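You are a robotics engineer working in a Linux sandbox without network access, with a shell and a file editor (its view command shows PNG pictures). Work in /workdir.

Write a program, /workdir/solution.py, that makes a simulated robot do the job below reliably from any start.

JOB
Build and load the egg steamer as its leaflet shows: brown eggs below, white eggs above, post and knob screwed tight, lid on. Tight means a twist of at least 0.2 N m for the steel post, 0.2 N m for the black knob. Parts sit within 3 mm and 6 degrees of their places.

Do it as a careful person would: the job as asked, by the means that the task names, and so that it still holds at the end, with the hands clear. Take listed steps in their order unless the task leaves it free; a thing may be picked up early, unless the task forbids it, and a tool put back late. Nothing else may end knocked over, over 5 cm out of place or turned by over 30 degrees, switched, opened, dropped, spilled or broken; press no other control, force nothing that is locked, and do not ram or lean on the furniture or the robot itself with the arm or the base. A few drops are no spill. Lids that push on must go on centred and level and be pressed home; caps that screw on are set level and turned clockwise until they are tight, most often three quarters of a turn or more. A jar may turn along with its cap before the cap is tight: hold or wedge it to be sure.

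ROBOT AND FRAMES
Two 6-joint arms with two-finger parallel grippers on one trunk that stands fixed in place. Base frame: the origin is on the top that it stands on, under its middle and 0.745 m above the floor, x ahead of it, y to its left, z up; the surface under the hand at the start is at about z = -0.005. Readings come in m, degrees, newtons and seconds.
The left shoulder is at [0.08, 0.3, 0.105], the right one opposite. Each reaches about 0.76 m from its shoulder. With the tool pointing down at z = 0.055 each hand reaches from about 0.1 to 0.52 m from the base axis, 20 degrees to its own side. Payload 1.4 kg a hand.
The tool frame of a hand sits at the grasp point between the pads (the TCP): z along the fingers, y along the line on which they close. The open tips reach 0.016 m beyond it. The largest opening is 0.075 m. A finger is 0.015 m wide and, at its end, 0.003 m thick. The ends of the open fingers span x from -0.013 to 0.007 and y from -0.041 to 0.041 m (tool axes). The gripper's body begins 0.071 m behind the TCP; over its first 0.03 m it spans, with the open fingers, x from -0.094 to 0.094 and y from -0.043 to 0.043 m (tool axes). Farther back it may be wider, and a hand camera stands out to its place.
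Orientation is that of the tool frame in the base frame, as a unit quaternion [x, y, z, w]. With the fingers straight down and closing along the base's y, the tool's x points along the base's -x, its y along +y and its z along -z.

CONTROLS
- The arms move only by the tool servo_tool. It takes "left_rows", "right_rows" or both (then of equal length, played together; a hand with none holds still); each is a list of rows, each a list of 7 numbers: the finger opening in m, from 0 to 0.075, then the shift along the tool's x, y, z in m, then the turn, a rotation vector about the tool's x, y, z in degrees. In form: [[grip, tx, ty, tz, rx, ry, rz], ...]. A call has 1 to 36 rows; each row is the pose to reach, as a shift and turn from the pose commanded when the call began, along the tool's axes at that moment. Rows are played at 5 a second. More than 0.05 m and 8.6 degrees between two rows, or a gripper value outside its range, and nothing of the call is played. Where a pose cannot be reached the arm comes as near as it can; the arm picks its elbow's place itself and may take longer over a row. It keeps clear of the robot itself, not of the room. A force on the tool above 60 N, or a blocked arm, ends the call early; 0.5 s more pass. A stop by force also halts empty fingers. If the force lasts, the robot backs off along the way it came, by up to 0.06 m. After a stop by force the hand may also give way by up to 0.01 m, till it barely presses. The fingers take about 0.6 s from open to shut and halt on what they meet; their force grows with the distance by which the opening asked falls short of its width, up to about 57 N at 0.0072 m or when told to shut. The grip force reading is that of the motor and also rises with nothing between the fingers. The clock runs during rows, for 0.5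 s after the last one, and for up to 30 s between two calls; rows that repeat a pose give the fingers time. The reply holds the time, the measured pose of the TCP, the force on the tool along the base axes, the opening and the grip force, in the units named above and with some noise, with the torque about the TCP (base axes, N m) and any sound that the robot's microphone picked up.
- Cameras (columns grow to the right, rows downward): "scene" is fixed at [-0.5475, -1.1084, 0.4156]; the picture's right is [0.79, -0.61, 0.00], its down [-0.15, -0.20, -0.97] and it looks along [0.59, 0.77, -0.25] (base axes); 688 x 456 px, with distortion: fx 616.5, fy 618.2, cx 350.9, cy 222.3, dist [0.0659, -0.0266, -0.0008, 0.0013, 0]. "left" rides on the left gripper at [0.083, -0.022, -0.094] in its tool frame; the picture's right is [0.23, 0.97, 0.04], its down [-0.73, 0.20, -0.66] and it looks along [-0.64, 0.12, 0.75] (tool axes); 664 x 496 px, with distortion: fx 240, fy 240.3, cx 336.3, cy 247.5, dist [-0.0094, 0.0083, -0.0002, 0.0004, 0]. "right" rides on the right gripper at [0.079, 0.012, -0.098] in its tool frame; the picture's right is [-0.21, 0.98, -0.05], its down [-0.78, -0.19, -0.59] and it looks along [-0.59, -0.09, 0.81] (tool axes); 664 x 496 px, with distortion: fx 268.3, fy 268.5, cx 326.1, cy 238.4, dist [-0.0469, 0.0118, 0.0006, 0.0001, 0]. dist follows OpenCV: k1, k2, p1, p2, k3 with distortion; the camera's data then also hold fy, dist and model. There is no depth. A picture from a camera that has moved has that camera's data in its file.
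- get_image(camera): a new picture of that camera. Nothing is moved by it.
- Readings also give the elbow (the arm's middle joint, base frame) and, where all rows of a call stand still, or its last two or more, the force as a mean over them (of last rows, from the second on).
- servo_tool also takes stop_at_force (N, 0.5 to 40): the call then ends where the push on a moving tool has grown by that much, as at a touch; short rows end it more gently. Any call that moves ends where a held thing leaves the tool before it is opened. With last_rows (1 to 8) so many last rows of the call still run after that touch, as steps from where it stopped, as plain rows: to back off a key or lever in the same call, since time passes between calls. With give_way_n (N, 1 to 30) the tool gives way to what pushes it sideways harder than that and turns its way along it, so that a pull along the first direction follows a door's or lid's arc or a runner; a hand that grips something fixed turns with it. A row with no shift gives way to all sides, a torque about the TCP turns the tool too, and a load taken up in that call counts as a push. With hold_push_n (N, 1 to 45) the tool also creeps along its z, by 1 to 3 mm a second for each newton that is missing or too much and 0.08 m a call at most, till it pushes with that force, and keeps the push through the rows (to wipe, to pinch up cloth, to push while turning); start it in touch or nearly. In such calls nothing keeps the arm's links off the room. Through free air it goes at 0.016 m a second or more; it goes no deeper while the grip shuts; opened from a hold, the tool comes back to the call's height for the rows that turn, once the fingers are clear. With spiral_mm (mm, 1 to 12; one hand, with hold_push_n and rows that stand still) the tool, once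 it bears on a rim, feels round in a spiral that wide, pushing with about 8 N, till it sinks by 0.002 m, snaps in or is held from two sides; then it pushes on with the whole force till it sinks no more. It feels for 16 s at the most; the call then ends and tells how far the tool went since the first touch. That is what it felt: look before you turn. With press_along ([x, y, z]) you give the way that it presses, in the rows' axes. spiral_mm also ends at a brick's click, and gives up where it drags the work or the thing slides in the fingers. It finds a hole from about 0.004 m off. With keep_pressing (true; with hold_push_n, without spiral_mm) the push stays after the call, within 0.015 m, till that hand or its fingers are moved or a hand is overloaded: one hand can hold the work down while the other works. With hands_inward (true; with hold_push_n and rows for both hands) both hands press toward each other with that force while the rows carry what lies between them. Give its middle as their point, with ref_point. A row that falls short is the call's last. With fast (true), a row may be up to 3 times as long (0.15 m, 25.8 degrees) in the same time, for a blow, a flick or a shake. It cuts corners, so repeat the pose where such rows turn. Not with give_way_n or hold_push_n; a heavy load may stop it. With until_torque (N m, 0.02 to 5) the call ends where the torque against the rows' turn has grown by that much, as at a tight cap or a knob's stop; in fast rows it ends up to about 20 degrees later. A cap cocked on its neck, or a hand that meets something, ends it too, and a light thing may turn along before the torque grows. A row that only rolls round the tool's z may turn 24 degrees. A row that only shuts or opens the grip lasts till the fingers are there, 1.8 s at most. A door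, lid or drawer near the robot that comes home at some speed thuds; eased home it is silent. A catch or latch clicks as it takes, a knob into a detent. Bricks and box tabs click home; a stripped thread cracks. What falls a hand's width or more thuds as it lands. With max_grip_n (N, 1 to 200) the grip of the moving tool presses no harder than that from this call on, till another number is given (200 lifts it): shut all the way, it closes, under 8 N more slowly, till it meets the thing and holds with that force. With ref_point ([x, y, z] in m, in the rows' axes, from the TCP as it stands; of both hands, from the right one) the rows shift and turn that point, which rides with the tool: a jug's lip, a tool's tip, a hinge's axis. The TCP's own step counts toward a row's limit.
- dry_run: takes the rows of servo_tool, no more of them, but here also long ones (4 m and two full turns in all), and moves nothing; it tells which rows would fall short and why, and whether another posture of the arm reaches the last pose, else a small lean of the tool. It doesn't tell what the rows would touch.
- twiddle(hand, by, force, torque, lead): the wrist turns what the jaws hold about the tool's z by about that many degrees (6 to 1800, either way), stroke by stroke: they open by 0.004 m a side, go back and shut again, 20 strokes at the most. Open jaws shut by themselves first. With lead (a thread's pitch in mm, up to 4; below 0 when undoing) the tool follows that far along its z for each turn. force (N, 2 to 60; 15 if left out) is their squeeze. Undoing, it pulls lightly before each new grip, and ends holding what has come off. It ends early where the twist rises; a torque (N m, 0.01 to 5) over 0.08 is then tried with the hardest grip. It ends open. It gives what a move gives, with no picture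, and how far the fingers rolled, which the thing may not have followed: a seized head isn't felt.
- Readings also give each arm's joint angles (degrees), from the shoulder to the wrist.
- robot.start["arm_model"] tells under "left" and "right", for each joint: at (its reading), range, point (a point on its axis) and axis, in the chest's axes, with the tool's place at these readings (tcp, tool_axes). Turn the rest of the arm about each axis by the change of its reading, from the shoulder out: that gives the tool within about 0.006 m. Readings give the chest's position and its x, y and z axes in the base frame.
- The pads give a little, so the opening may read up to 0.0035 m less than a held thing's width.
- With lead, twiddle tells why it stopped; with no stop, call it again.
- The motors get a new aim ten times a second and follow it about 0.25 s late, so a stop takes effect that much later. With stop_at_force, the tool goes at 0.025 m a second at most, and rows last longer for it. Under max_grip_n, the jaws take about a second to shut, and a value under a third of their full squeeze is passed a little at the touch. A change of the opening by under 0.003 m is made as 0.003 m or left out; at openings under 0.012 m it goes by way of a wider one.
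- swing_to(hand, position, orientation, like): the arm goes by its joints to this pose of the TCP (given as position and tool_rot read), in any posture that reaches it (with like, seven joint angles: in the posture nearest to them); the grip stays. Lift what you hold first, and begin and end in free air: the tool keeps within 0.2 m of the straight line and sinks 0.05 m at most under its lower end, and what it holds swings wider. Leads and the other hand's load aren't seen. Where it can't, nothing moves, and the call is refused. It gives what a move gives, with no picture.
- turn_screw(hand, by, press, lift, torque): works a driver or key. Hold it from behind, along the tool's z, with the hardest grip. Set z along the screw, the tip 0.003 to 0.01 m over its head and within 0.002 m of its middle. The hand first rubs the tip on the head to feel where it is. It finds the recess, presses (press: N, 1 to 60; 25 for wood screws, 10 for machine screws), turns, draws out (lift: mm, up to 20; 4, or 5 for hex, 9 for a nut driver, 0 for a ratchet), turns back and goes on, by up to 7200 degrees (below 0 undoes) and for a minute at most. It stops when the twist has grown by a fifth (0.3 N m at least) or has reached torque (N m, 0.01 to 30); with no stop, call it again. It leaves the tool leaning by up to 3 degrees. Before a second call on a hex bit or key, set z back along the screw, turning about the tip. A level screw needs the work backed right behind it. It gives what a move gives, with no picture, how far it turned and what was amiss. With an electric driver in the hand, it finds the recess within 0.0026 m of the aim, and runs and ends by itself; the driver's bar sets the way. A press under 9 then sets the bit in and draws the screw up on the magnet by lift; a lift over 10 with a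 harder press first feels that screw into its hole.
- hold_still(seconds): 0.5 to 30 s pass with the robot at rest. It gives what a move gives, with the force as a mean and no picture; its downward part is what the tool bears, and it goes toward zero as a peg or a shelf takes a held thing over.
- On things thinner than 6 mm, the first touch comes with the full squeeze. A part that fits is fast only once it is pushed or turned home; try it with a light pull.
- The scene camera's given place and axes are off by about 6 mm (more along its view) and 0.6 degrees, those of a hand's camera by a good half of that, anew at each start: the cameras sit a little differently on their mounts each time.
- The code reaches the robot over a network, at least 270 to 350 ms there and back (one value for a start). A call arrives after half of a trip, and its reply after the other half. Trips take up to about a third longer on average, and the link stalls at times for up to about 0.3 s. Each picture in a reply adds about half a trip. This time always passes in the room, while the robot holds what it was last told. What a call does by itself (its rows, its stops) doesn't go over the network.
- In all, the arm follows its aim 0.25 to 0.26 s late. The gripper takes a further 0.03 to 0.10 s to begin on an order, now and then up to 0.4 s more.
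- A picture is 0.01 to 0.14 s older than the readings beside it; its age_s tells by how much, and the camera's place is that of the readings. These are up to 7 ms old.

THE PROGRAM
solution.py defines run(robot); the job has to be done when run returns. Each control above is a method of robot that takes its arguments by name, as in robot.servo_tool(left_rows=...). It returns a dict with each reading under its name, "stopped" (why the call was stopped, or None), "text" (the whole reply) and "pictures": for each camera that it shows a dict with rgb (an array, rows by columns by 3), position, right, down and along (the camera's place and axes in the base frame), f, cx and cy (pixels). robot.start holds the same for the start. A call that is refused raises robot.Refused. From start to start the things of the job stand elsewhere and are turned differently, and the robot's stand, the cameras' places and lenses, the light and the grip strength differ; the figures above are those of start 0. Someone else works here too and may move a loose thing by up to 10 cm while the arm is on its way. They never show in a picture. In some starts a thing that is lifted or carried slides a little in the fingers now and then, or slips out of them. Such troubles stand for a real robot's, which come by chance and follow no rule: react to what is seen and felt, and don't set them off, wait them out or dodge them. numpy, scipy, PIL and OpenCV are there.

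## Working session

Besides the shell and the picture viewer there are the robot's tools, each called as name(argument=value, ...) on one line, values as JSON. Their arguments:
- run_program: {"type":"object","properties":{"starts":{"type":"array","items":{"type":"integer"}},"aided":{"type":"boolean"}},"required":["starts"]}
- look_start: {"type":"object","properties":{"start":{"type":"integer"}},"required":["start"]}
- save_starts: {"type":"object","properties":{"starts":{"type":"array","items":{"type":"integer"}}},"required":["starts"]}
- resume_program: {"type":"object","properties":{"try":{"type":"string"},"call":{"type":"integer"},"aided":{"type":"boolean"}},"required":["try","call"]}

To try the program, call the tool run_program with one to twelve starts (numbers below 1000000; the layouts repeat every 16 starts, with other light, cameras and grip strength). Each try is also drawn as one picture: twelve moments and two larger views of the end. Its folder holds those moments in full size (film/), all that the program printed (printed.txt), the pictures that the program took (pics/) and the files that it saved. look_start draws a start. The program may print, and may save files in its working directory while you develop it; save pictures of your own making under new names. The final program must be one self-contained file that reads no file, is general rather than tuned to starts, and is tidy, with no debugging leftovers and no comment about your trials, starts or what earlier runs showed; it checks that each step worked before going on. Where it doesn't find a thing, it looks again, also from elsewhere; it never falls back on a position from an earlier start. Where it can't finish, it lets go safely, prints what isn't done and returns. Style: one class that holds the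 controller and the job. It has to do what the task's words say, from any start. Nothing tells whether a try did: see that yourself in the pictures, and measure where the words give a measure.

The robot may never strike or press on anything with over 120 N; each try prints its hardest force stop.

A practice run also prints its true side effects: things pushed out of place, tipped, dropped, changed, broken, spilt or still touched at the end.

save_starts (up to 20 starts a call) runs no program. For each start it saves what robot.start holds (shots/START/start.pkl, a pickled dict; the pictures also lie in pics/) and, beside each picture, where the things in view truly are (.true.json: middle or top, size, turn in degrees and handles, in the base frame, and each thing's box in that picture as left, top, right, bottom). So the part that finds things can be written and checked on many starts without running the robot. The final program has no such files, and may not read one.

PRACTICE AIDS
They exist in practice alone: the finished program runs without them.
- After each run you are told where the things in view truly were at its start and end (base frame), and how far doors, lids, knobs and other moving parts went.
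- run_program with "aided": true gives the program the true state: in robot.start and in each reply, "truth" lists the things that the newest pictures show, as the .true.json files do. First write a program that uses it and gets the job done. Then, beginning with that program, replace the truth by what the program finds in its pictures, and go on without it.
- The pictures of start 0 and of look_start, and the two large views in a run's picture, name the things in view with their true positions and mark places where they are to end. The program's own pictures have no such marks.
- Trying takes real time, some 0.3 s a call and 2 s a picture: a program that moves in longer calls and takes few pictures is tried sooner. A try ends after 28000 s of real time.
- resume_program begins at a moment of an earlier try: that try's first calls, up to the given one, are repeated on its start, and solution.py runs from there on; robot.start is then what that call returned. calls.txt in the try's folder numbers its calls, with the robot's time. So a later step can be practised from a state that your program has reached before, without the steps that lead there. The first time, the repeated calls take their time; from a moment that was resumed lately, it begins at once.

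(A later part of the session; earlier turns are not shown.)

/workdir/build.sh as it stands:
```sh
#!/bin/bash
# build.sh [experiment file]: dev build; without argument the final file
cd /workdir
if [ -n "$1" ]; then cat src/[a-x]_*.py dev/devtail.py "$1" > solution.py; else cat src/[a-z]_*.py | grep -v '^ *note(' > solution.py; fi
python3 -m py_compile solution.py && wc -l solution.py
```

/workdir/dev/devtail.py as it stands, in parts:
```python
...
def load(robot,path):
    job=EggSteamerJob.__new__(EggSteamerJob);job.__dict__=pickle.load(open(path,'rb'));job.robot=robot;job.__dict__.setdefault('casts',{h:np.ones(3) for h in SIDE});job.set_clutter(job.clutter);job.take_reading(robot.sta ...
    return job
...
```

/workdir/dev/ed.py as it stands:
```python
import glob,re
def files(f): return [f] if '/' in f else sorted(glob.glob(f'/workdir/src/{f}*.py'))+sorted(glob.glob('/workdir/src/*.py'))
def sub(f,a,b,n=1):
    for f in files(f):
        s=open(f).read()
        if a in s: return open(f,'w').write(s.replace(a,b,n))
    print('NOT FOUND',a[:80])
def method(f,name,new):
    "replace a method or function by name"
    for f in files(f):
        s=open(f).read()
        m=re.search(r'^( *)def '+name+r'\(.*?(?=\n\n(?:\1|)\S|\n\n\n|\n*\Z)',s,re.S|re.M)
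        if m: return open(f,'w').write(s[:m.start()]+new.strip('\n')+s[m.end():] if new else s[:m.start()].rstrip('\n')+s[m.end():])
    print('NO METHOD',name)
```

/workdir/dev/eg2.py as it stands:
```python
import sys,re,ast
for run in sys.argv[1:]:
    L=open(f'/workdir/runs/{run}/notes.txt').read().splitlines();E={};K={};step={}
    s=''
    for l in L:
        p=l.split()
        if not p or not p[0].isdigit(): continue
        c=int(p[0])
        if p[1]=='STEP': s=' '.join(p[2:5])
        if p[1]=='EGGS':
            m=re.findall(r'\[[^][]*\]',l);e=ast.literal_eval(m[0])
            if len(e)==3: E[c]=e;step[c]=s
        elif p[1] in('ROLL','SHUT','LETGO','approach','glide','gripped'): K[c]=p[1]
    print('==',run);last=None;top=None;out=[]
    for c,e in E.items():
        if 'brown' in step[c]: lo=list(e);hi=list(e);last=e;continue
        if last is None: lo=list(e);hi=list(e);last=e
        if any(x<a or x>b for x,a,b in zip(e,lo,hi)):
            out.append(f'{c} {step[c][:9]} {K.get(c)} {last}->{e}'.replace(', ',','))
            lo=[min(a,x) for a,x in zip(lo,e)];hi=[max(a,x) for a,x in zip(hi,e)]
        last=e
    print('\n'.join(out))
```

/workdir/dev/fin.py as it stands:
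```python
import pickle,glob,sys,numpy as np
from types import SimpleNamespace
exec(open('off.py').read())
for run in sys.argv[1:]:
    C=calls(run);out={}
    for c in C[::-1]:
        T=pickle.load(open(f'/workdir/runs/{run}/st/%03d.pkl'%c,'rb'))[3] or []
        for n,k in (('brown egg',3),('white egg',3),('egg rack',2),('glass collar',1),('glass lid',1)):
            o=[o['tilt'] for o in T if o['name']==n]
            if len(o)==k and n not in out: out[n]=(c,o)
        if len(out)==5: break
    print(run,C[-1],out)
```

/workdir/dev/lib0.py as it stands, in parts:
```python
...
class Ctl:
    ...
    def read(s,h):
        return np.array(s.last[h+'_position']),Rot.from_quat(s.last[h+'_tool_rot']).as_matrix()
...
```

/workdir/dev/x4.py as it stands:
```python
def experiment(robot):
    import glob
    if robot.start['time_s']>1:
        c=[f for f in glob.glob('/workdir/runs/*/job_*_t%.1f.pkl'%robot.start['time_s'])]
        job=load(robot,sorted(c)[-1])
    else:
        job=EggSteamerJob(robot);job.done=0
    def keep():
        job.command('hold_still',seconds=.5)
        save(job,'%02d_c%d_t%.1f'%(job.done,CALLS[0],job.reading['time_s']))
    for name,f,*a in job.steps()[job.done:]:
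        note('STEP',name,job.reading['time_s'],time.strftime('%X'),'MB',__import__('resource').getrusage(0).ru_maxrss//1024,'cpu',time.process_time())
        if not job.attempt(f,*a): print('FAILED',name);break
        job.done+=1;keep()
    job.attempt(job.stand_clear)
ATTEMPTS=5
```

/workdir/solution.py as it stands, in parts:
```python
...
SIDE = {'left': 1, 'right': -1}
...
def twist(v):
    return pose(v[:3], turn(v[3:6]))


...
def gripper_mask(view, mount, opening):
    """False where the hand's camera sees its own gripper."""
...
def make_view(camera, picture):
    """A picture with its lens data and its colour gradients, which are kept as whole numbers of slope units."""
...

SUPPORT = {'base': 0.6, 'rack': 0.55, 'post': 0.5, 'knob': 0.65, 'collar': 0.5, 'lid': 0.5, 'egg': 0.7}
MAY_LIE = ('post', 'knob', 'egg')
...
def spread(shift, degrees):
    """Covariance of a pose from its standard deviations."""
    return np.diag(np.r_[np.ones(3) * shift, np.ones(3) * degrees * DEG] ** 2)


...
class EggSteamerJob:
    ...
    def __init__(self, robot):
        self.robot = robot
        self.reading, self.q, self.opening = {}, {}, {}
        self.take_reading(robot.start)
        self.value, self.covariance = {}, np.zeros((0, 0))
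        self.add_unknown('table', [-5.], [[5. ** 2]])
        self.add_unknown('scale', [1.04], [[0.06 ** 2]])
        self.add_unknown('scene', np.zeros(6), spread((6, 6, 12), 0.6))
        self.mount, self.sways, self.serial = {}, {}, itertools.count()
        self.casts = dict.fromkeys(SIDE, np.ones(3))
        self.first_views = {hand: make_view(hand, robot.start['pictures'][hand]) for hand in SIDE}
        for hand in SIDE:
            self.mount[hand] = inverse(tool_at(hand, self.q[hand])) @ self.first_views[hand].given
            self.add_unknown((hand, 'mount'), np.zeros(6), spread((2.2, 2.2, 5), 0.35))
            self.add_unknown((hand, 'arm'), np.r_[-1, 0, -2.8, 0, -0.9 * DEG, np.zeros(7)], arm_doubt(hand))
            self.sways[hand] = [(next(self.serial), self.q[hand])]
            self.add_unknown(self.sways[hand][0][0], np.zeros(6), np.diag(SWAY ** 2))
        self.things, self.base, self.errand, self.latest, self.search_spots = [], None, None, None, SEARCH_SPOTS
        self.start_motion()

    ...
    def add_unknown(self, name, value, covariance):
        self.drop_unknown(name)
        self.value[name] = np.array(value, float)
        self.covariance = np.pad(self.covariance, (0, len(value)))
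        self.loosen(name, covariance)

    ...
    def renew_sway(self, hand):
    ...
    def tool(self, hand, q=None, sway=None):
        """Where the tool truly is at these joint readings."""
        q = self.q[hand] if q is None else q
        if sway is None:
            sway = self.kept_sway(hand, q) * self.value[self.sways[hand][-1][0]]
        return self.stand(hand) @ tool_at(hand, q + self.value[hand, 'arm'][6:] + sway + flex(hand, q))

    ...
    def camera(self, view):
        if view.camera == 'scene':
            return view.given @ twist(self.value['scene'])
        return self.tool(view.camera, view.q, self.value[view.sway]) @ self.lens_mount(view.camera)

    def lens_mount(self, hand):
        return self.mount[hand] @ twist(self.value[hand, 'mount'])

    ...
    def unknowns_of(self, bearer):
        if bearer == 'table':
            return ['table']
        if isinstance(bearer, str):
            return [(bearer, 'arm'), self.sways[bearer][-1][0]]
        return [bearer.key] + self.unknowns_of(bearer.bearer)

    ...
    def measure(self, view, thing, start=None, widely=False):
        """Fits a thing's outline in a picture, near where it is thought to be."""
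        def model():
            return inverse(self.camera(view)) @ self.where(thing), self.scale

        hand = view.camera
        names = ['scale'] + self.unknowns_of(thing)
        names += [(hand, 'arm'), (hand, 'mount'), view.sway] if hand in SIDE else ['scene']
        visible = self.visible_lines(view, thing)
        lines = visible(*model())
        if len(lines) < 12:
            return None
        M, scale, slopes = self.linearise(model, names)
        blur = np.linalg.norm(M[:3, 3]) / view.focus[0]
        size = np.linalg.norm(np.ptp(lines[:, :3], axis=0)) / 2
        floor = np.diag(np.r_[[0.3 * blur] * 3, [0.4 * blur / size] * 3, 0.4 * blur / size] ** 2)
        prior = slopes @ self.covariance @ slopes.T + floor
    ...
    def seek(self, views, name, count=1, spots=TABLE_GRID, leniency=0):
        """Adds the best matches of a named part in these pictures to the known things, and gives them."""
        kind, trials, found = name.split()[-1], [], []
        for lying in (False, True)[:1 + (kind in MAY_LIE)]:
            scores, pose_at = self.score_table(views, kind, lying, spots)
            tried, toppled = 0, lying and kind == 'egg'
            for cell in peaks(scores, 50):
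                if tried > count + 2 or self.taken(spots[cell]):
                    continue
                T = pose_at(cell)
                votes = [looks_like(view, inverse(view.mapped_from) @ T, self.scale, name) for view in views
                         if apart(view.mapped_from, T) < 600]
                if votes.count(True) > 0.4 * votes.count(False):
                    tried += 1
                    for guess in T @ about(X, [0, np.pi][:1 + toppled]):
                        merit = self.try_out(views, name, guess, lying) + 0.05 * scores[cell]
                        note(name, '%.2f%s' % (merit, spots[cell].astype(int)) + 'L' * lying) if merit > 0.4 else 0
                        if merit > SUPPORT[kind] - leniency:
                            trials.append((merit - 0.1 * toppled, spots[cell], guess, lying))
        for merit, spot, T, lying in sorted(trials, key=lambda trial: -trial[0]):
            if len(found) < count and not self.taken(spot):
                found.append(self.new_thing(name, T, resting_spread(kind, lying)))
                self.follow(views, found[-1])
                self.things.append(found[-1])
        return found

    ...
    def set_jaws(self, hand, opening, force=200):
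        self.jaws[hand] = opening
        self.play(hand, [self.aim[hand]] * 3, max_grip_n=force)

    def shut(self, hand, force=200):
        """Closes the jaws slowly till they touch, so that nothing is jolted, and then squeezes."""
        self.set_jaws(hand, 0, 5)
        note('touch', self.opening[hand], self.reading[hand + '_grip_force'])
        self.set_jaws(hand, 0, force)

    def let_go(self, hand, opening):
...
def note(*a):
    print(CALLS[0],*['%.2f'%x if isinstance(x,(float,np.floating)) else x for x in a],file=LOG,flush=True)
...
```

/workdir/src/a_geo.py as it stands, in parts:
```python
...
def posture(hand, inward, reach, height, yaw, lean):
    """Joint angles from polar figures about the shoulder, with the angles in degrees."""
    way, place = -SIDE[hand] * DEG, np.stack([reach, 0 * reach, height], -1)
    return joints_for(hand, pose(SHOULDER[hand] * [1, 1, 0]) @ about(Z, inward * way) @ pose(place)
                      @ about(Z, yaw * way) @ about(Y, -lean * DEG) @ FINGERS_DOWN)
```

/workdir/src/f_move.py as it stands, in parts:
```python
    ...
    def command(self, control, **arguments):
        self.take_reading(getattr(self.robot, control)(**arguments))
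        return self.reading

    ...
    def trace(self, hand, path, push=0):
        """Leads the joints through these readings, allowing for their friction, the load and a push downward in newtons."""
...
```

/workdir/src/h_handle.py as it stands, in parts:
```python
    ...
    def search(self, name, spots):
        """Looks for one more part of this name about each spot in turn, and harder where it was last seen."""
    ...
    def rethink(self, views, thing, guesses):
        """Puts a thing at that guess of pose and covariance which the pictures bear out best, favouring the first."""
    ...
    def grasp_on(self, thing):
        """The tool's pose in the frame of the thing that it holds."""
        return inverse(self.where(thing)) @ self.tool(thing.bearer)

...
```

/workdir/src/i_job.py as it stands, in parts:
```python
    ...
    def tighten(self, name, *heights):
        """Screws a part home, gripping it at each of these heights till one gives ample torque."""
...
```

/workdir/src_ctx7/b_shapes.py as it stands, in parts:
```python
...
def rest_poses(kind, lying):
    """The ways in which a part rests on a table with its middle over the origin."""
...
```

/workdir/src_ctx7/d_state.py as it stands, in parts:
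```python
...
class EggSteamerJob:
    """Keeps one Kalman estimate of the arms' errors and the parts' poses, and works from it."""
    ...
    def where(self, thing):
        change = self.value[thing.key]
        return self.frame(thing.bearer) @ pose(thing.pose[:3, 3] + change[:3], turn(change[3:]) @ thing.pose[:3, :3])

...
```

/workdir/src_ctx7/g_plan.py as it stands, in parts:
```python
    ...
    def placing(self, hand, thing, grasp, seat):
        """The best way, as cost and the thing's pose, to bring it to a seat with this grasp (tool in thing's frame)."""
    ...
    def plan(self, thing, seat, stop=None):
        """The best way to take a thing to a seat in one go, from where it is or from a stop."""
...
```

```bash
cd /workdir && PYTHONPATH=dev python3 - <<'E'
from ed import *
sub('c_v',"'knob': 0.65, 'collar'","'knob': 0.55, 'collar'")
sub('e',"if merit > SUPPORT[kind] - leniency:","if merit > SUPPORT[kind] + 0.09 * (kind == 'knob') - leniency:")
sub('d',"        self.add_unknown('scene', np.zeros(6), spread((6, 6, 12), 0.6))\n","")
sub('d',"""        if view.camera == 'scene':
            return view.given @ twist(self.value['scene'])
""","")
method('d','view','''    def view(self, hand):
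        view = make_view(hand, self.robot.get_image(camera=hand)['pictures'][hand])
        for arm in SIDE:
            self.renew_sway(arm)
        view.q, view.sway, view.opening = self.q[hand], self.sways[hand][-1][0], self.opening[hand]
        view.free, view.cast = gripper_mask(view, self.lens_mount(hand), view.opening), self.casts[hand]
        return view
''')
sub('d',"""        hand = view.camera
        names = ['scale'] + self.unknowns_of(thing)
        names += [(hand, 'arm'), (hand, 'mount'), view.sway] if hand in SIDE else ['scene']
""","""        names = ['scale', (view.camera, 'arm'), (view.camera, 'mount'), view.sway] + self.unknowns_of(thing)
""")
sub('f',"""        self.set_jaws(hand, 0, 5)
        note('touch', self.opening[hand], self.reading[hand + '_grip_force'])
        self.set_jaws(hand, 0, force)
""","""        note('before', p := self.tool(hand)[:3, 3])
        self.set_jaws(hand, 0, 5)
        note('touch', self.opening[hand], self.reading[hand + '_grip_force'], self.tool(hand)[:3, 3] - p)
        self.set_jaws(hand, 0, force)
        note('squeeze', self.opening[hand], self.reading[hand + '_grip_force'], self.tool(hand)[:3, 3] - p)
""")
E
grep -n "scene" src/*.py | cut -c1-160; ./build.sh >/dev/null; awk 'length>130{print FILENAME": "FNR": "$0}' solution.py
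```

```text
solution.py: 457:                            support=np.mean(found & (np.abs(misses) < 0.9)), closeness=np.mean(found * np.exp(-(misses / 0.5) ** 2)))
solution.py: 603: LEANS = np.array([-125, -110, -90, -70, -60, -50, -42, -34, -25, -16, -8, 0, 8, 16, 24, 32, 40, 46, 52, 58, 64, 75, 90, 110]) * DEG
solution.py: 913:         thing = SimpleNamespace(name=name, kind=kind, hold=HOLDS.get(kind), key=next(self.serial), seat=None, doubts=0, studied=False)
solution.py: 1563:             q = posture(hand, *self.random.uniform([inward - 40, 170, 70, -90, -15], [inward + 40, 520, 270, 90, 70], (1500, 5)).T)
solution.py: 1687:             support = self.rethink(views, thing, [(self.where(thing) @ rest, spread(1.5, 3)) for rest in rest_poses(thing.kind, False)])
solution.py: 1779:         return min(stops, key=lambda stop: stop[0] + self.placing(plan.hand, plan.thing, self.grasp_on(plan.thing), stop[1])[0])[1]
```

```bash
cd /workdir && PYTHONPATH=dev python3 - <<'E'
from ed import *
sub('c_v',"< 0.9)), closeness=","< 0.9)),\n                           closeness=")
sub('c_w',"-16, -8, 0, 8, 16, 24, 32, 40, 46,","-16, -8,\n                  0, 8, 16, 24, 32, 40, 46,")
sub('e',"key=next(self.serial), seat=None,","key=next(self.serial),\n                                seat=None,")
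sub('h',"""            q = posture(hand, *self.random.uniform([inward - 40, 170, 70, -90, -15], [inward + 40, 520, 270, 90, 70], (1500, 5)).T)
""","""            figures = self.random.uniform([inward - 40, 170, 70, -90, -15], [inward + 40, 520, 270, 90, 70], (1500, 5))
            q = posture(hand, *figures.T)
""")
sub('h',"""            support = self.rethink(views, thing, [(self.where(thing) @ rest, spread(1.5, 3)) for rest in rest_poses(thing.kind, False)])
""","""            guesses = [(self.where(thing) @ rest, spread(1.5, 3)) for rest in rest_poses(thing.kind, False)]
            support = self.rethink(views, thing, guesses)
""")
sub('h',"""        return min(stops, key=lambda stop: stop[0] + self.placing(plan.hand, plan.thing, self.grasp_on(plan.thing), stop[1])[0])[1]
""","""        grasp = self.grasp_on(plan.thing)
        return min(stops, key=lambda stop: stop[0] + self.placing(plan.hand, plan.thing, grasp, stop[1])[0])[1]
""")
E
./build.sh dev/x4.py
```

```text
2186 solution.py
```

run_program(starts=[75,94,101,103,104,111], aided=true)

```text
start 75: the program ran to its end; ended at 1954 s after 928 calls; force stops 0; side effects: none; picture: runs/038_start75/film.png
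truly, at the start (base frame, m): steamer base middle [0.318, 0.22, 0.025], turned -85.0 degrees; egg rack middle [0.288, -0.009, 0.001], turned -99.0 degrees; glass collar middle [0.451, -0.007, 0.035], turned 101.0 degrees; egg rack middle [0.546, 0.528, 0.001], turned -131.0 degrees; glass lid middle [0.483, 0.184, 0.036], turned -122.0 degrees; brown egg middle [0.15, 0.244, 0.023], turned 24.0 degrees; brown egg middle [0.157, 0.62, 0.023], turned 35.0 degrees; brown egg middle [0.379, 0.646, 0.023], turned 103.0 degrees; white egg middle [0.105, 0.468, 0.023], turned 48.0 degrees; white egg middle [0.198, 0.339, 0.023], turned 95.0 degrees; white egg middle [0.5, 0.388, 0.023], turned 118.0 degrees; steel post middle [0.103, 0.02, 0.003], turned -95.0 degrees; black knob middle [0.277, -0.148, 0.007], turned 145.0 degrees; purple topping pot middle [0.326, -0.226, 0.018], turned 44.0 degrees; bamboo turntable middle [0.483, -0.333, 0.008], turned -125.0 degrees; red topping pot middle [0.259, -0.279, 0.018], turned 65.0 degrees
truly, at the end (base frame, m): steamer base middle [0.318, 0.222, 0.025], turned -85.0 degrees; egg rack middle [0.318, 0.221, 0.038], turned -87.0 degrees; glass collar middle [0.318, 0.222, 0.07], turned 135.0 degrees; egg rack middle [0.317, 0.221, 0.112], turned 141.0 degrees; glass lid middle [0.318, 0.222, 0.148], turned -166.0 degrees; brown egg middle [0.336, 0.258, 0.051], turned 102.0 degrees; white egg middle [0.342, 0.252, 0.125], turned -49.0 degrees; white egg middle [0.277, 0.227, 0.126], turned 21.0 degrees; white egg middle [0.332, 0.183, 0.125], turned 65.0 degrees; black knob middle [0.318, 0.222, 0.134], turned -63.0 degrees; green topping pot middle [0.192, -0.403, 0.018], turned 36.0 degrees; blue topping pot middle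 [0.25, -0.358, 0.018], turned 70.0 degrees; egg holder middle [0.32, 0.491, 0.002], turned -93.0 degrees; red topping pot middle [0.259, -0.279, 0.018], turned 65.0 degrees; carousel base middle [0.298, -0.577, 0.026], turned -151.0 degrees; yellow topping pot middle [0.2, -0.212, 0.018], turned 82.0 degrees
Trouble: the right hand was stopped: stopped in row 6 (right hand): the held thing left the tool; the commanded pose is now the measured one

start 94: the program ran to its end; ended at 2497 s after 1125 calls; force stops 0; side effects: none; picture: runs/038_start94/film.png
truly, at the start (base frame, m): steamer base middle [0.259, 0.195, 0.031], turned 175.0 degrees; egg rack middle [0.299, -0.008, 0.008], turned 2.0 degrees; glass collar middle [0.494, 0.124, 0.041], turned -22.0 degrees; egg rack middle [0.659, 0.42, 0.008], turned -38.0 degrees; glass lid middle [0.457, -0.11, 0.042], turned 63.0 degrees; brown egg middle [0.505, 0.562, 0.029], turned 174.0 degrees; brown egg middle [0.239, 0.493, 0.029], turned 178.0 degrees; brown egg middle [0.342, 0.364, 0.036], turned -104.0 degrees; white egg middle [0.558, 0.284, 0.029], turned 9.0 degrees; white egg middle [0.239, 0.41, 0.029], turned -6.0 degrees; white egg middle [0.49, 0.339, 0.029], turned 15.0 degrees; steel post middle [0.169, -0.011, 0.01], turned 170.0 degrees; black knob middle [0.132, -0.186, 0.013], turned -38.0 degrees; purple topping pot middle [0.298, -0.303, 0.024], turned 26.0 degrees; bamboo turntable middle [0.411, -0.457, 0.016], turned -117.0 degrees; yellow topping pot middle [0.195, -0.217, 0.024], turned 47.0 degrees
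truly, at the end (base frame, m): steamer base middle [0.271, 0.196, 0.031], turned 101.0 degrees; egg rack middle [0.272, 0.196, 0.043], turned -78.0 degrees; glass collar middle [0.271, 0.197, 0.075], turned -36.0 degrees; egg rack middle [0.271, 0.195, 0.117], turned -90.0 degrees; glass lid middle [0.27, 0.196, 0.153], turned 79.0 degrees; white egg middle [0.231, 0.195, 0.13], turned 1.0 degrees; white egg middle [0.291, 0.23, 0.13], turned 49.0 degrees; white egg middle [0.292, 0.16, 0.13], turned 9.0 degrees; black knob middle [0.271, 0.196, 0.139], turned -170.0 degrees; green topping pot middle [0.138, -0.493, 0.024], turned 111.0 degrees; red topping pot middle [0.17, -0.342, 0.024], turned 68.0 degrees; blue topping pot middle [0.23, -0.462, 0.024], turned 80.0 degrees; carousel base middle [0.197, -0.576, 0.035], turned -102.0 degrees; purple topping pot middle [0.298, -0.303, 0.024], turned 26.0 degrees; yellow topping pot middle [0.195, -0.217, 0.024], turned 47.0 degrees; egg holder middle [0.395, 0.427, 0.008], turned -104.0 degrees
Trouble: the left hand was stopped: stopped in row 7 (left hand): the held thing left the tool; the commanded pose is now the measured one
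Trouble: the rack's holes are not to be seen

start 101: the program ran to its end; ended at 1901 s after 848 calls; force stops 0; side effects: none; picture: runs/038_start101/film.png
truly, at the start (base frame, m): steamer base middle [0.279, -0.112, 0.027], turned -88.0 degrees; egg rack middle [0.231, -0.353, 0.005], turned 8.0 degrees; glass collar middle [0.506, -0.292, 0.036], turned 70.0 degrees; egg rack middle [0.458, 0.06, 0.005], turned 49.0 degrees; glass lid middle [0.481, -0.131, 0.038], turned 84.0 degrees; brown egg middle [0.427, 0.206, 0.025], turned -101.0 degrees; brown egg middle [0.024, 0.139, 0.025], turned 172.0 degrees; brown egg middle [0.186, -0.166, 0.025], turned 67.0 degrees; white egg middle [0.32, 0.289, 0.025], turned 139.0 degrees; white egg middle [0.139, 0.021, 0.025], turned -168.0 degrees; white egg middle [0.109, -0.065, 0.025], turned 100.0 degrees; steel post middle [0.376, -0.297, 0.007], turned -27.0 degrees; black knob middle [0.546, -0.438, 0.01], turned 3.0 degrees; egg holder middle [0.271, 0.122, 0.006], turned -88.0 degrees; yellow topping pot middle [0.294, -0.557, 0.022], turned 103.0 degrees; purple topping pot middle [0.42, -0.595, 0.022], turned 101.0 degrees
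truly, at the end (base frame, m): steamer base middle [0.279, -0.112, 0.027], turned -88.0 degrees; egg rack middle [0.279, -0.112, 0.039], turned 92.0 degrees; glass collar middle [0.279, -0.112, 0.069], turned 120.0 degrees; egg rack middle [0.28, -0.112, 0.107], turned 79.0 degrees; glass lid middle [0.28, -0.111, 0.141], turned 85.0 degrees; brown egg middle [0.259, -0.081, 0.051], turned -101.0 degrees; brown egg middle [0.316, -0.111, 0.051], turned -116.0 degrees; brown egg middle [0.261, -0.145, 0.051], turned 135.0 degrees; white egg middle [0.268, -0.077, 0.12], turned 129.0 degrees; white egg middle [0.317, -0.12, 0.12], turned 128.0 degrees; white egg middle [0.255, -0.14, 0.12], turned 52.0 degrees; steel post middle [0.279, -0.112, 0.086], turned 138.0 degrees; black knob middle [0.279, -0.112, 0.128], turned -73.0 degrees; yellow topping pot middle [0.294, -0.557, 0.022], turned 103.0 degrees; red topping pot middle [0.266, -0.672, 0.022], turned 72.0 degrees; purple topping pot middle [0.42, -0.595, 0.022], turned 101.0 degrees

start 103: the program ran to its end; ended at 2392 s after 1113 calls; force stops 0; side effects: none; picture: runs/038_start103/film.png
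truly, at the start (base frame, m): steamer base middle [0.302, 0.025, 0.026], turned -68.0 degrees; egg rack middle [0.227, -0.244, 0.005], turned -88.0 degrees; glass collar middle [0.478, -0.044, 0.035], turned -73.0 degrees; egg rack middle [0.391, 0.25, 0.005], turned -78.0 degrees; glass lid middle [0.472, -0.238, 0.036], turned 95.0 degrees; brown egg middle [0.169, -0.008, 0.024], turned -80.0 degrees; brown egg middle [0.307, 0.38, 0.024], turned -73.0 degrees; brown egg middle [0.1, 0.001, 0.024], turned -144.0 degrees; white egg middle [0.142, 0.388, 0.024], turned -133.0 degrees; white egg middle [0.488, 0.307, 0.024], turned 115.0 degrees; white egg middle [0.478, 0.07, 0.024], turned 73.0 degrees; steel post middle [0.206, -0.112, 0.007], turned -38.0 degrees; black knob middle [0.377, -0.403, 0.01], turned -154.0 degrees; yellow topping pot middle [0.365, -0.461, 0.023], turned 114.0 degrees; egg holder middle [0.233, 0.236, 0.006], turned 106.0 degrees; purple topping pot middle [0.492, -0.458, 0.023], turned 151.0 degrees
truly, at the end (base frame, m): steamer base middle [0.307, 0.025, 0.026], turned -88.0 degrees; egg rack middle [0.308, 0.025, 0.102], turned -39.0 degrees; glass collar middle [0.307, 0.025, 0.065], turned -94.0 degrees; egg rack middle [0.307, 0.025, 0.037], turned -149.0 degrees; glass lid middle [0.307, 0.026, 0.133], turned 131.0 degrees; brown egg middle [0.342, 0.025, 0.049], turned 39.0 degrees; brown egg middle [0.29, -0.006, 0.049], turned 173.0 degrees; brown egg middle [0.289, 0.054, 0.049], turned -21.0 degrees; white egg middle [0.286, -0.001, 0.113], turned 73.0 degrees; white egg middle [0.296, 0.058, 0.113], turned 91.0 degrees; white egg middle [0.343, 0.02, 0.113], turned 91.0 degrees; steel post middle [0.307, 0.025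, 0.081], turned 18.0 degrees; black knob middle [0.307, 0.025, 0.121], turned 95.0 degrees; red topping pot middle [0.323, -0.541, 0.023], turned 157.0 degrees; egg holder middle [0.233, 0.236, 0.006], turned 106.0 degrees; yellow topping pot middle [0.365, -0.461, 0.023], turned 114.0 degrees

start 104: the program ran to its end; ended at 2498 s after 1052 calls; force stops 0; side effects: none; picture: runs/038_start104/film.png
truly, at the start (base frame, m): steamer base middle [0.234, -0.109, 0.028], turned -11.0 degrees; egg rack middle [0.211, -0.343, 0.007], turned -93.0 degrees; glass collar middle [0.413, -0.12, 0.037], turned 97.0 degrees; egg rack middle [0.505, 0.151, 0.007], turned -86.0 degrees; glass lid middle [0.37, -0.345, 0.038], turned -122.0 degrees; brown egg middle [0.291, 0.303, 0.026], turned -98.0 degrees; brown egg middle [0.082, 0.076, 0.026], turned 3.0 degrees; brown egg middle [0.256, 0.465, 0.02], turned -89.0 degrees; white egg middle [0.462, 0.028, 0.026], turned -114.0 degrees; white egg middle [0.355, -0.042, 0.02], turned 146.0 degrees; white egg middle [0.13, 0.187, 0.026], turned 11.0 degrees; steel post middle [0.263, -0.485, 0.008], turned -37.0 degrees; black knob middle [0.091, -0.485, 0.011], turned -176.0 degrees; egg holder middle [0.309, 0.135, 0.007], turned -108.0 degrees; egg steamer leaflet middle [0.638, -0.183, 0.142], turned -101.0 degrees; purple topping pot middle [0.21, -0.587, 0.024], turned 103.0 degrees
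truly, at the end (base frame, m): steamer base middle [0.236, -0.103, 0.028], turned -25.0 degrees; egg rack middle [0.236, -0.103, 0.039], turned -25.0 degrees; glass collar middle [0.235, -0.103, 0.069], turned 114.0 degrees; egg rack middle [0.236, -0.104, 0.106], turned -157.0 degrees; glass lid middle [0.235, -0.104, 0.139], turned -47.0 degrees; white egg middle [0.214, -0.133, 0.119], turned -96.0 degrees; white egg middle [0.273, -0.108, 0.119], turned 17.0 degrees; white egg middle [0.222, -0.07, 0.119], turned -41.0 degrees; steel post middle [0.236, -0.103, 0.085], turned 151.0 degrees; black knob middle [0.236, -0.103, 0.126], turned 61.0 degrees; yellow topping pot middle [0.096, -0.549, 0.024], turned 46.0 degrees; purple topping pot middle [0.21, -0.587, 0.024], turned 103.0 degrees; red topping pot middle [0.071, -0.623, 0.024], turned 61.0 degrees; blue topping pot middle [0.153, -0.685, 0.024], turned 99.0 degrees; green topping pot middle [0.024, -0.714, 0.024], turned 139.0 degrees; egg holder middle [0.309, 0.135, 0.007], turned -108.0 degrees

start 111: the program ran to its end; ended at 2004 s after 1057 calls; force stops 0; side effects: none; picture: runs/038_start111/film.png
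truly, at the start (base frame, m): steamer base middle [0.302, 0.018, 0.022], turned -100.0 degrees; egg rack middle [0.21, -0.15, 0.0], turned -5.0 degrees; glass collar middle [0.434, -0.16, 0.032], turned -174.0 degrees; egg rack middle [0.517, 0.375, 0.0], turned 160.0 degrees; glass lid middle [0.464, 0.033, 0.033], turned 87.0 degrees; brown egg middle [0.145, 0.119, 0.02], turned -137.0 degrees; brown egg middle [0.121, 0.221, 0.02], turned 169.0 degrees; brown egg middle [0.026, 0.174, 0.02], turned 146.0 degrees; white egg middle [0.431, 0.191, 0.02], turned 167.0 degrees; white egg middle [0.166, 0.025, 0.02], turned 148.0 degrees; white egg middle [0.151, 0.343, 0.02], turned 96.0 degrees; steel post middle [0.31, -0.323, 0.002], turned 135.0 degrees; black knob middle [0.191, -0.244, 0.005], turned 131.0 degrees; egg holder middle [0.289, 0.293, 0.0], turned -96.0 degrees; purple topping pot middle [0.324, -0.494, 0.017], turned 75.0 degrees; yellow topping pot middle [0.192, -0.396, 0.017], turned 124.0 degrees
truly, at the end (base frame, m): steamer base middle [0.303, 0.017, 0.022], turned -100.0 degrees; egg rack middle [0.302, 0.018, 0.104], turned 71.0 degrees; glass collar middle [0.303, 0.016, 0.065], turned -135.0 degrees; egg rack middle [0.302, 0.016, 0.034], turned 81.0 degrees; glass lid middle [0.303, 0.015, 0.139], turned 89.0 degrees; brown egg middle [0.278, -0.013, 0.047], turned 82.0 degrees; white egg middle [0.339, 0.005, 0.117], turned -167.0 degrees; white egg middle [0.295, 0.055, 0.117], turned -147.0 degrees; white egg middle [0.273, -0.007, 0.117], turned -134.0 degrees; steel post middle [0.303, 0.017, 0.082], turned -34.0 degrees; black knob middle [0.303, 0.017, 0.125], turned 21.0 degrees; yellow topping pot middle [0.192,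 -0.396, 0.017], turned 124.0 degrees; red topping pot middle [0.216, -0.517, 0.017], turned 86.0 degrees; green topping pot middle [0.214, -0.619, 0.017], turned 59.0 degrees; blue topping pot middle [0.281, -0.573, 0.017], turned 64.0 degrees; purple topping pot middle [0.324, -0.494, 0.017], turned 75.0 degrees
```

```bash
cd /workdir && export OMP_NUM_THREADS=1; (cd dev && python3 fin.py 038_start{75,94,101,103,104,111} | sed 's/, /,/g' | cut -c1-220); for s in 75 94 101 103 104 111; do echo "== $s: $(grep -E 'RELOC|RECHECK|TROUBLE|LOST|TIGHT|LEAN|PECKS.* ([5-9]|[0-9][0-9])$' runs/038_start$s/notes.txt | sed 's/\[[^]]*\]//;s/ ov .*//' | tr -s ' ' | cut -d' ' -f1-6  | head -22 | tr '\n' '|')"; done; python3 dev/eg2.py 038_start{75,94,101,103,104,111}
```

```text
038_start75 923 {'brown egg': (923,[1,2,3]),'white egg': (923,[1,2,2]),'egg rack': (923,[0,0]),'glass collar': (923,[0]),'glass lid': (923,[0])}
038_start94 1120 {'brown egg': (1120,[8,1,2]),'white egg': (1120,[3,2,3]),'egg rack': (1120,[0,0]),'glass collar': (1120,[0]),'glass lid': (1120,[0])}
038_start101 843 {'brown egg': (843,[4,0,1]),'white egg': (843,[2,3,1]),'egg rack': (843,[0,0]),'glass collar': (843,[0]),'glass lid': (843,[0])}
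038_start103 1108 {'brown egg': (1108,[5,1,9]),'white egg': (1108,[6,3,2]),'egg rack': (1108,[0,0]),'glass collar': (1108,[0]),'glass lid': (1108,[0])}
038_start104 1047 {'brown egg': (1047,[2,2,2]),'white egg': (1047,[4,3,1]),'egg rack': (1047,[0,0]),'glass collar': (1047,[0]),'glass lid': (1047,[0])}
038_start111 1052 {'brown egg': (1052,[2,0,1]),'white egg': (1052,[2,2,2]),'egg rack': (1052,[0,0]),'glass collar': (1052,[0]),'glass lid': (1052,[0])}
== 75: 118 TROUBLE the right hand was|121 RELOCATE steel post 0|324 TIGHT steel post 0.37|450 LEAN 2.0/2 1.3/1 2.0/1|550 PECKS black knob 5|750 TIGHT black knob 0.34|853 LEAN 6.0/7 1.2/2 1.5/2|888 LEAN 0.5/1 1.5/2 1.2/2|
== 94: 58 TROUBLE the left hand was|61 RELOCATE egg rack 0|171 PECKS steel post 8|321 TIGHT steel post 0.32|438 LEAN 3.7/4 1.4/1 1.4/2|476 LEAN 1.9/2 1.6/1 0.9/0|547 RELOCATE black knob 0|586 PECKS black knob 7|791 TIGHT black knob 0.31|806 TROUBLE the rack's holes are|929 LEAN 3.8/4 2.5/3 2.4/3|969 LEAN 2.6/3 4.2/3 4.3/5|1038 LEAN 3.1/3 3.6/3 5.0/5|1083 LEAN 2.8/3 3.3/3 1.5/2|
== 101: 124 PECKS steel post 8|248 TIGHT steel post 0.31|378 LEAN 1.4/1 1.0/1 0.5/0|463 PECKS black knob 5|709 TIGHT black knob 0.34|814 LEAN 2.1/3 1.3/2 1.5/1|
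== 103: 241 TIGHT steel post 0.32|298 RELOCATE brown egg 0|473 LEAN 1.3/1 2.1/2 3.2/4|508 LEAN 2.2/2 1.4/1 0.7/0|580 PECKS egg rack 14|619 PECKS black knob 5|859 TIGHT black knob 0.31|1029 LEAN 6.5/6 2.7/3 2.2/3|1075 LEAN 3.9/4 3.0/3 2.0/2|
== 104: 249 TIGHT steel post 0.35|407 LEAN 0.7/1 1.3/2 2.2/1|724 TIGHT black knob 0.32|927 RECHECK white egg 0.77|944 LEAN 2.7/3 4.7/5 0.6/1|981 LEAN 5.5/6 1.9/1 2.7/4|1015 LEAN 3.2/4 0.7/1 2.9/3|
== 111: 110 PECKS steel post 11|256 TIGHT steel post 0.30|510 LEAN 0.2/0 0.8/1 1.3/1|886 TIGHT black knob 0.32|1019 LEAN 2.2/2 1.7/2 1.7/2|
== 038_start75
478 the colla None [1,1,2]->[1,2,2]
574 tightenin ROLL [1,2,2]->[1,2,3]
== 038_start94
539 the upper None [2,0,1]->[3,0,1]
637 tightenin ROLL [3,0,1]->[3,0,2]
667 tightenin ROLL [3,0,2]->[4,0,2]
715 tightenin ROLL [4,0,2]->[5,0,2]
737 tightenin SHUT [5,0,2]->[6,0,2]
752 tightenin SHUT [6,0,2]->[6,1,2]
759 tightenin ROLL [6,1,2]->[7,1,2]
855 a white e None [7,1,2]->[8,1,2]
== 038_start101
399 the colla approach [1,0,1]->[2,0,1]
633 tightenin None [2,0,1]->[3,0,1]
659 tightenin ROLL [3,0,1]->[4,0,1]
== 038_start103
530 the colla approach [0,1,2]->[5,1,2]
651 tightenin None [5,1,2]->[5,1,3]
781 tightenin None [5,1,3]->[5,1,4]
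796 tightenin ROLL [5,1,4]->[5,1,6]
797 tightenin ROLL [5,1,6]->[5,1,8]
824 tightenin ROLL [5,1,8]->[5,1,9]
== 038_start104
469 the upper None [1,2,1]->[1,2,2]
534 tightenin None [1,2,2]->[2,2,2]
== 038_start111
609 setting t glide [1,0,1]->[2,0,1]
```

```bash
cd /workdir && grep -E "ROLL|STROKE|TIGHT|IDLE" runs/038_start94/notes.txt | sed "s/'//g;s/, /,/g" > /tmp/r.txt; grep -n "TIGHT\|STROKE" /tmp/r.txt; python3 - <<'E'
import re
L=open('/tmp/r.txt').read().splitlines();last=None
for i,l in enumerate(L):
    m=re.search(r'\],(-?[\d.]+)\)$',l)
    if m:
        if last is not None and m.group(1)!=last and abs(float(m.group(1))-float(last))>1.5: print(l)
        last=m.group(1)
E
```

```text
1:177 STROKE left 168.00 0.00
76:321 TIGHT steel post 0.32
77:592 STROKE left 168.00 0.00
182:791 TIGHT black knob 0.31
301 ROLL 126.00 0.13 [2.0,-1.7,9.7] (rel,201.0,z,52.0,base,[262.0,193.0],163.0)
302 ROLL 131.00 0.17 [3.1,-1.6,12.2] (rel,202.0,z,52.0,base,[261.0,192.0],158.0)
303 ROLL 136.00 0.19 [1.5,-2.0,15.9] (rel,201.0,z,52.0,base,[260.0,193.0],154.0)
304 ROLL 141.00 0.24 [1.8,0.6,18.8] (rel,201.0,z,52.0,base,[262.0,194.0],150.0)
305 ROLL 146.00 0.21 [1.9,0.2,21.8] (rel,200.0,z,52.0,base,[261.0,194.0],146.0)
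306 ROLL 151.00 0.28 [1.2,0.4,23.0] (rel,199.0,z,52.0,base,[260.0,195.0],142.0)
307 ROLL 156.00 0.25 [0.6,-0.2,25.1] (rel,199.0,z,52.0,base,[260.0,195.0],138.0)
308 ROLL 161.00 0.24 [-0.6,-0.1,24.9] (rel,198.0,z,52.0,base,[261.0,195.0],134.0)
309 ROLL 166.00 0.24 [1.5,1.5,25.8] (rel,198.0,z,52.0,base,[260.0,195.0],129.0)
317 ROLL 5.00 0.28 [-2.3,0.8,26.9] (rel,198.0,z,52.0,base,[263.0,196.0],125.0)
318 ROLL 10.00 0.32 [-2.1,0.6,25.6] (rel,197.0,z,52.0,base,[264.0,196.0],122.0)
782 ROLL 5.00 0.18 [-2.1,-0.5,11.5] (rel,100.0,z,125.0,base,[269.0,195.0],118.0)
783 ROLL 10.00 0.27 [-4.3,1.4,13.0] (rel,99.0,z,125.0,base,[272.0,195.0],115.0)
784 ROLL 15.00 0.21 [-1.4,2.2,16.9] (rel,96.0,z,125.0,base,[272.0,196.0],113.0)
785 ROLL 20.00 0.30 [-0.7,1.2,19.1] (rel,94.0,z,125.0,base,[272.0,196.0],111.0)
787 ROLL 30.00 0.35 [-2.1,0.4,20.1] (rel,90.0,z,125.0,base,[271.0,195.0],105.0)
788 ROLL 35.00 0.31 [-2.0,1.1,24.9] (rel,89.0,z,125.0,base,[271.0,196.0],101.0)
```

```bash
cd /workdir && ls runs/038_start94 | grep job_1[0-3]; ls runs/038_start103 | grep -E 'job_(09|1[0-3])'; python3 - <<'E'
import pickle,glob
from types import SimpleNamespace
f=sorted(glob.glob('/workdir/runs/038_start94/st/8*.pkl'))[0]
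T=pickle.load(open(f,'rb'))[3]
for o in T:
    if o['name']=='brown egg': print(o)
E
awk '$1>=526 && $1<=534' runs/038_start103/notes.txt | grep -E "EGGS|approach|PECK" | sed 's/dq \[[^]]*\]//;s/sag \[[^]]*\]//' | cut -c1-140;  awk '$1>=777 && $1<=800' runs/038_start103/notes.txt | grep -vE "before|squeeze" | sed 's/dq \[[^]]*\]//;s/sag \[[^]]*\]//;s/(.rel.*//;s/\[0, 0, 0\]//' | awk '{k=$1;$1="";a[k]=a[k] $0} END{for(k in a) print k a[k]}' | sort -n | sed 's/0\././g;s/, /,/g' | cut -c1-170; grep STROKE runs/038*/notes.txt | cut -d/ -f2- | cut -c1-70
```

```text
job_10_c510_t1125.9.pkl
job_11_c543_t1190.0.pkl
job_12_c592_t1309.2.pkl
job_13_c792_t1695.2.pkl
job_09_c509_t1239.6.pkl
job_10_c543_t1309.2.pkl
job_11_c586_t1391.2.pkl
job_12_c625_t1462.3.pkl
job_13_c860_t1920.5.pkl
{'name': 'brown egg', 'centre': [0.234, 0.188, 0.057], 'size': [0.046, 0.046, 0.059], 'yaw': 153.0, 'tilt': 7, 'foot_top_z': [0.024, 0.09]}
{'name': 'brown egg', 'centre': [0.284, 0.234, 0.057], 'size': [0.046, 0.046, 0.059], 'yaw': 165.0, 'tilt': 1, 'foot_top_z': [0.027, 0.087]}
{'name': 'brown egg', 'centre': [0.299, 0.166, 0.057], 'size': [0.046, 0.046, 0.059], 'yaw': -169.0, 'tilt': 2, 'foot_top_z': [0.026, 0.087]}
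526 EGGS [0, 1, 2] [0, 0, 0] [36.0, 173.0, -20.0] [([0.306, 0.026], [-0.002, 0.054])] []
527 EGGS [0, 1, 2] [0, 0, 0] [36.0, 173.0, -20.0] [([0.306, 0.026], [-0.002, 0.054])] []
528 EGGS [0, 1, 2] [0, 0, 0] [36.0, 173.0, -20.0] [([0.306, 0.026], [-0.002, 0.054])] []
529 EGGS [0, 1, 2] [0, 0, 0] [36.0, 173.0, -20.0] [([0.306, 0.026], [-0.002, 0.054])] []
529 approach [ 0.5   0.92 -4.29]   F [0.5, 0.4, -1.1]
530 EGGS [5, 1, 2] [0, 0, 0] [39.0, 173.0, -20.0] [([0.306, 0.026], [-0.002, 0.054])] []
530 approach [-2.85  2.07 -2.  ]   F [1.3, -0.5, -0.7]
531 EGGS [5, 1, 2] [0, 0, 0] [39.0, 173.0, -20.0] [([0.306, 0.026], [-0.002, 0.054])] []
531 approach [-0.53  2.09 -2.07]   F [-0.5, 1.5, -1.6]
532 EGGS [5, 1, 2] [0, 0, 0] [39.0, 173.0, -20.0] [([0.306, 0.026], [-0.002, 0.054])] []
532 approach [ 0.26 -0.18 -0.88]   F [0.6, 0.9, -1.2]
533 EGGS [5, 1, 2] [0, 0, 0] [39.0, 173.0, -20.0] [([0.306, 0.026], [-0.002, 0.054])] []
534 EGGS [5, 1, 2] [0, 0, 0] [39.0, 173.0, -20.0] [([0.306, 0.026], [-0.002, 0.054])] []
534 approach [ 0.8  -0.39  0.96]   F [0.5, 0.4, 0.0]
777 EGGS [5,1,3] [4.0,173.0,-2.0] [([.307,.026],[-.002,.054])] [[.307,.026]]
778 EGGS [5,1,3] [4.0,173.0,-2.0] [([.307,.026],[-.002,.054])] [[.307,.026]] LETGO [ .09 -.23 . ] [307.21 26.09 122.25]
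779 EGGS [5,1,3] [4.0,173.0,-2.0] [([.307,.026],[-.002,.054])] [[.307,.026]]
780 EGGS [5,1,3] [4.0,173.0,-2.0] [([.307,.026],[-.002,.054])] [[.307,.026]] approach [ .55 -.4 1.41] F [-.5,2.1,1.1]
781 EGGS [5,1,4] [4.0,173.0,-2.0] [([.307,.026],[-.002,.054])] [[.307,.026]] touch 21.50 7.60 [-.05 .51 -4.49]
782 EGGS [5,1,4] [4.0,173.0,-2.0] [([.307,.026],[-.002,.054])] [[.307,.026]] SHUT 21.10 52.00 [ .19 -.09 -3.08]
783 EGGS [5,1,4] [4.0,173.0,-2.0] [([.307,.026],[-.002,.054])] [[.307,.026]] ROLL 21.00 .02 [2.4,-3.2,12.3]
784 EGGS [5,1,4] [4.0,173.0,-2.0] [([.307,.026],[-.002,.054])] [[.307,.026]] ROLL 42.00 -.01 [.7,-2.0,11.1]
785 EGGS [5,1,4] [4.0,173.0,-2.0] [([.307,.026],[-.002,.054])] [[.307,.026]] ROLL 63.00 .02 [-.2,-1.6,8.4]
786 EGGS [5,1,4] [4.0,173.0,-2.0] [([.307,.026],[-.002,.054])] [[.307,.026]] ROLL 84.00 .03 [-3.9,3.0,5.1]
787 EGGS [5,1,4] [4.0,173.0,-2.0] [([.307,.026],[-.002,.054])] [[.308,.026]] ROLL 105.00 -.03 [-5.7,3.8,8.3]
788 EGGS [5,1,4] [4.0,173.0,-2.0] [([.307,.026],[-.002,.054])] [[.308,.026]] ROLL 12.00 .01 [-3.7,.7,1.2]
789 EGGS [5,1,4] [4.0,173.0,-2.0] [([.307,.026],[-.002,.054])] [[.307,.026]]
790 EGGS [5,1,4] [4.0,173.0,-2.0] [([.307,.026],[-.002,.054])] [[.307,.026]] LETGO [ .02 -.03 . ] [307.23 26.06 122.25]
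791 EGGS [5,1,4] [4.0,173.0,-2.0] [([.307,.026],[-.002,.054])] [[.307,.026]]
792 EGGS [5,1,4] [4.0,173.0,-2.0] [([.307,.026],[-.002,.054])] [[.307,.026]] approach [-.66 .23 -1.35] F [.0,.7,1.0]
793 EGGS [5,1,4] [4.0,173.0,-2.0] [([.307,.026],[-.002,.054])] [[.307,.026]] touch 22.10 6.80 [-.39 -.68 -1.81]
794 EGGS [5,1,4] [4.0,173.0,-2.0] [([.307,.026],[-.002,.054])] [[.307,.026]] SHUT 21.50 51.10 [-1.05 -.45 -3.16]
795 EGGS [5,1,4] [4.0,173.0,-2.0] [([.307,.026],[-.002,.054])] [[.307,.026]] ROLL 21.00 .03 [3.3,-2.1,12.4]
796 EGGS [5,1,6] [4.0,173.0,-19.0] [([.307,.026],[-.002,.054])] [[.307,.026]] ROLL 42.00 .00 [.9,-2.2,11.3]
797 EGGS [5,1,8] [4.0,173.0,-2.0] [([.307,.026],[-.002,.054])] [[.307,.026]] ROLL 63.00 .03 [.9,-2.7,12.5]
798 EGGS [5,1,8] [4.0,173.0,-2.0] [([.307,.026],[-.002,.054])] [[.307,.026]] ROLL 84.00 .04 [-2.1,1.7,7.2]
799 EGGS [5,1,8] [4.0,173.0,-2.0] [([.307,.026],[-.002,.054])] [[.308,.026]] ROLL 105.00 .03 [-4.0,2.2,9.7]
800 EGGS [5,1,8] [4.0,173.0,-2.0] [([.307,.026],[-.002,.054])] [[.308,.026]] ROLL 12.00 .01 [-1.4,.4,9.7]
038_start101/notes.txt:130 STROKE right 168.00 0.00
038_start101/notes.txt:469 STROKE right 168.00 0.00
038_start103/notes.txt:110 STROKE left 168.00 8.00
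038_start103/notes.txt:625 STROKE left 120.00 16.00
038_start104/notes.txt:127 STROKE right 168.00 0.00
038_start104/notes.txt:509 STROKE right 168.00 0.00
038_start111/notes.txt:116 STROKE left 168.00 8.00
038_start111/notes.txt:614 STROKE left 96.00 16.00
038_start75/notes.txt:202 STROKE left 168.00 0.00
038_start75/notes.txt:556 STROKE left 168.00 0.00
038_start94/notes.txt:177 STROKE left 168.00 0.00
038_start94/notes.txt:592 STROKE left 168.00 0.00
```

```bash
cd /workdir; cat > dev/x7.py <<'E'
def experiment(robot):
    job=load(robot,'/workdir/runs/038_start94/job_12_c592_t1309.2.pkl');JOB[0]=job
    def tilts(): return [o['tilt'] for o in TRUTH.get('t',[]) if o['name']=='brown egg']
    def wait(tag,n):
        out=[]
        for i in range(n):
            job.command('hold_still',seconds=30);out.append(tilts())
        print(tag,out,time.strftime('%X'))
    shut=EggSteamerJob.shut
    def test(s,hand,force=200):
        print(time.strftime('%X'))
        wait('free',4);shut(s,hand);wait('held',6)
        s.trace(hand,[s.q[hand]]*2,12);wait('pushed',6)
        raise KeyError
    EggSteamerJob.shut=test
    job.tighten('black knob',12,7)
E
./build.sh dev/x7.py; grep -E "PICK|touch|squeeze" runs/038_start101/notes.txt | awk '$2=="PICK"{n=$4;k=2;next} k>0{k--; printf "%s %s", (k?n:""), $0; if(!k) print ""}' | tr -s ' ' | cut -c1-140
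```

```text
2186 solution.py
rack 52 touch 21.20 7.20 [-0.67 0.79 -0.94] 53 squeeze 20.90 27.10 [-0.67 0.79 -0.94]
post 78 touch 17.10 8.60 [-0.91 -0.74 -0.99] 79 squeeze 16.80 38.30 [-0.91 -0.64 -0.99]
post 104 touch 17.40 7.10 [-0.64 0.31 -2.01] 105 squeeze 16.80 46.90 [-0.54 0.41 -2.01]
egg 270 touch 42.30 5.90 [-1.08 -0.54 -2.13] 271 squeeze 42.30 17.90 [-1.08 -0.54 -2.13]
egg 300 touch 42.00 6.20 [-0.57 -0.39 -1.98] 301 squeeze 41.80 16.80 [-0.57 -0.39 -1.98]
egg 341 touch 42.60 3.30 [ 0.01 0.88 -1.23] 342 squeeze 42.30 16.40 [ 0.01 0.88 -1.23]
collar 390 touch 3.20 7.60 [-0.69 -1.46 -1.47] 391 squeeze 2.90 60.00 [-0.7 -1.95 -1.38]
rack 422 touch 21.50 7.10 [-0.1 0.19 -0.12] 423 squeeze 20.90 27.60 [-0.1 0.19 -0.12]
knob 448 touch 22.90 7.10 [-0.5 0.33 -3.86] 449 squeeze 22.60 27.10 [-0.5 0.33 -3.86]
egg 734 touch 42.30 4.00 [-0.28 0.09 -0.9 ] 735 squeeze 42.00 16.50 [-0.19 -0.01 -0.98]
egg 760 touch 42.30 6.00 [0.36 0.01 0.1 ] 761 squeeze 42.30 18.10 [0.36 0.01 0.1 ]
egg 786 touch 42.30 7.10 [ 0.1 -0.02 0.1 ] 787 squeeze 42.00 16.70 [ 0.1 -0.02 0.1 ]
lid 826 touch 27.30 6.70 [ 0.3 -0.19 -3.13] 827 squeeze 27.00 44.90 [ 0.3 -0.19 -3.13]
```

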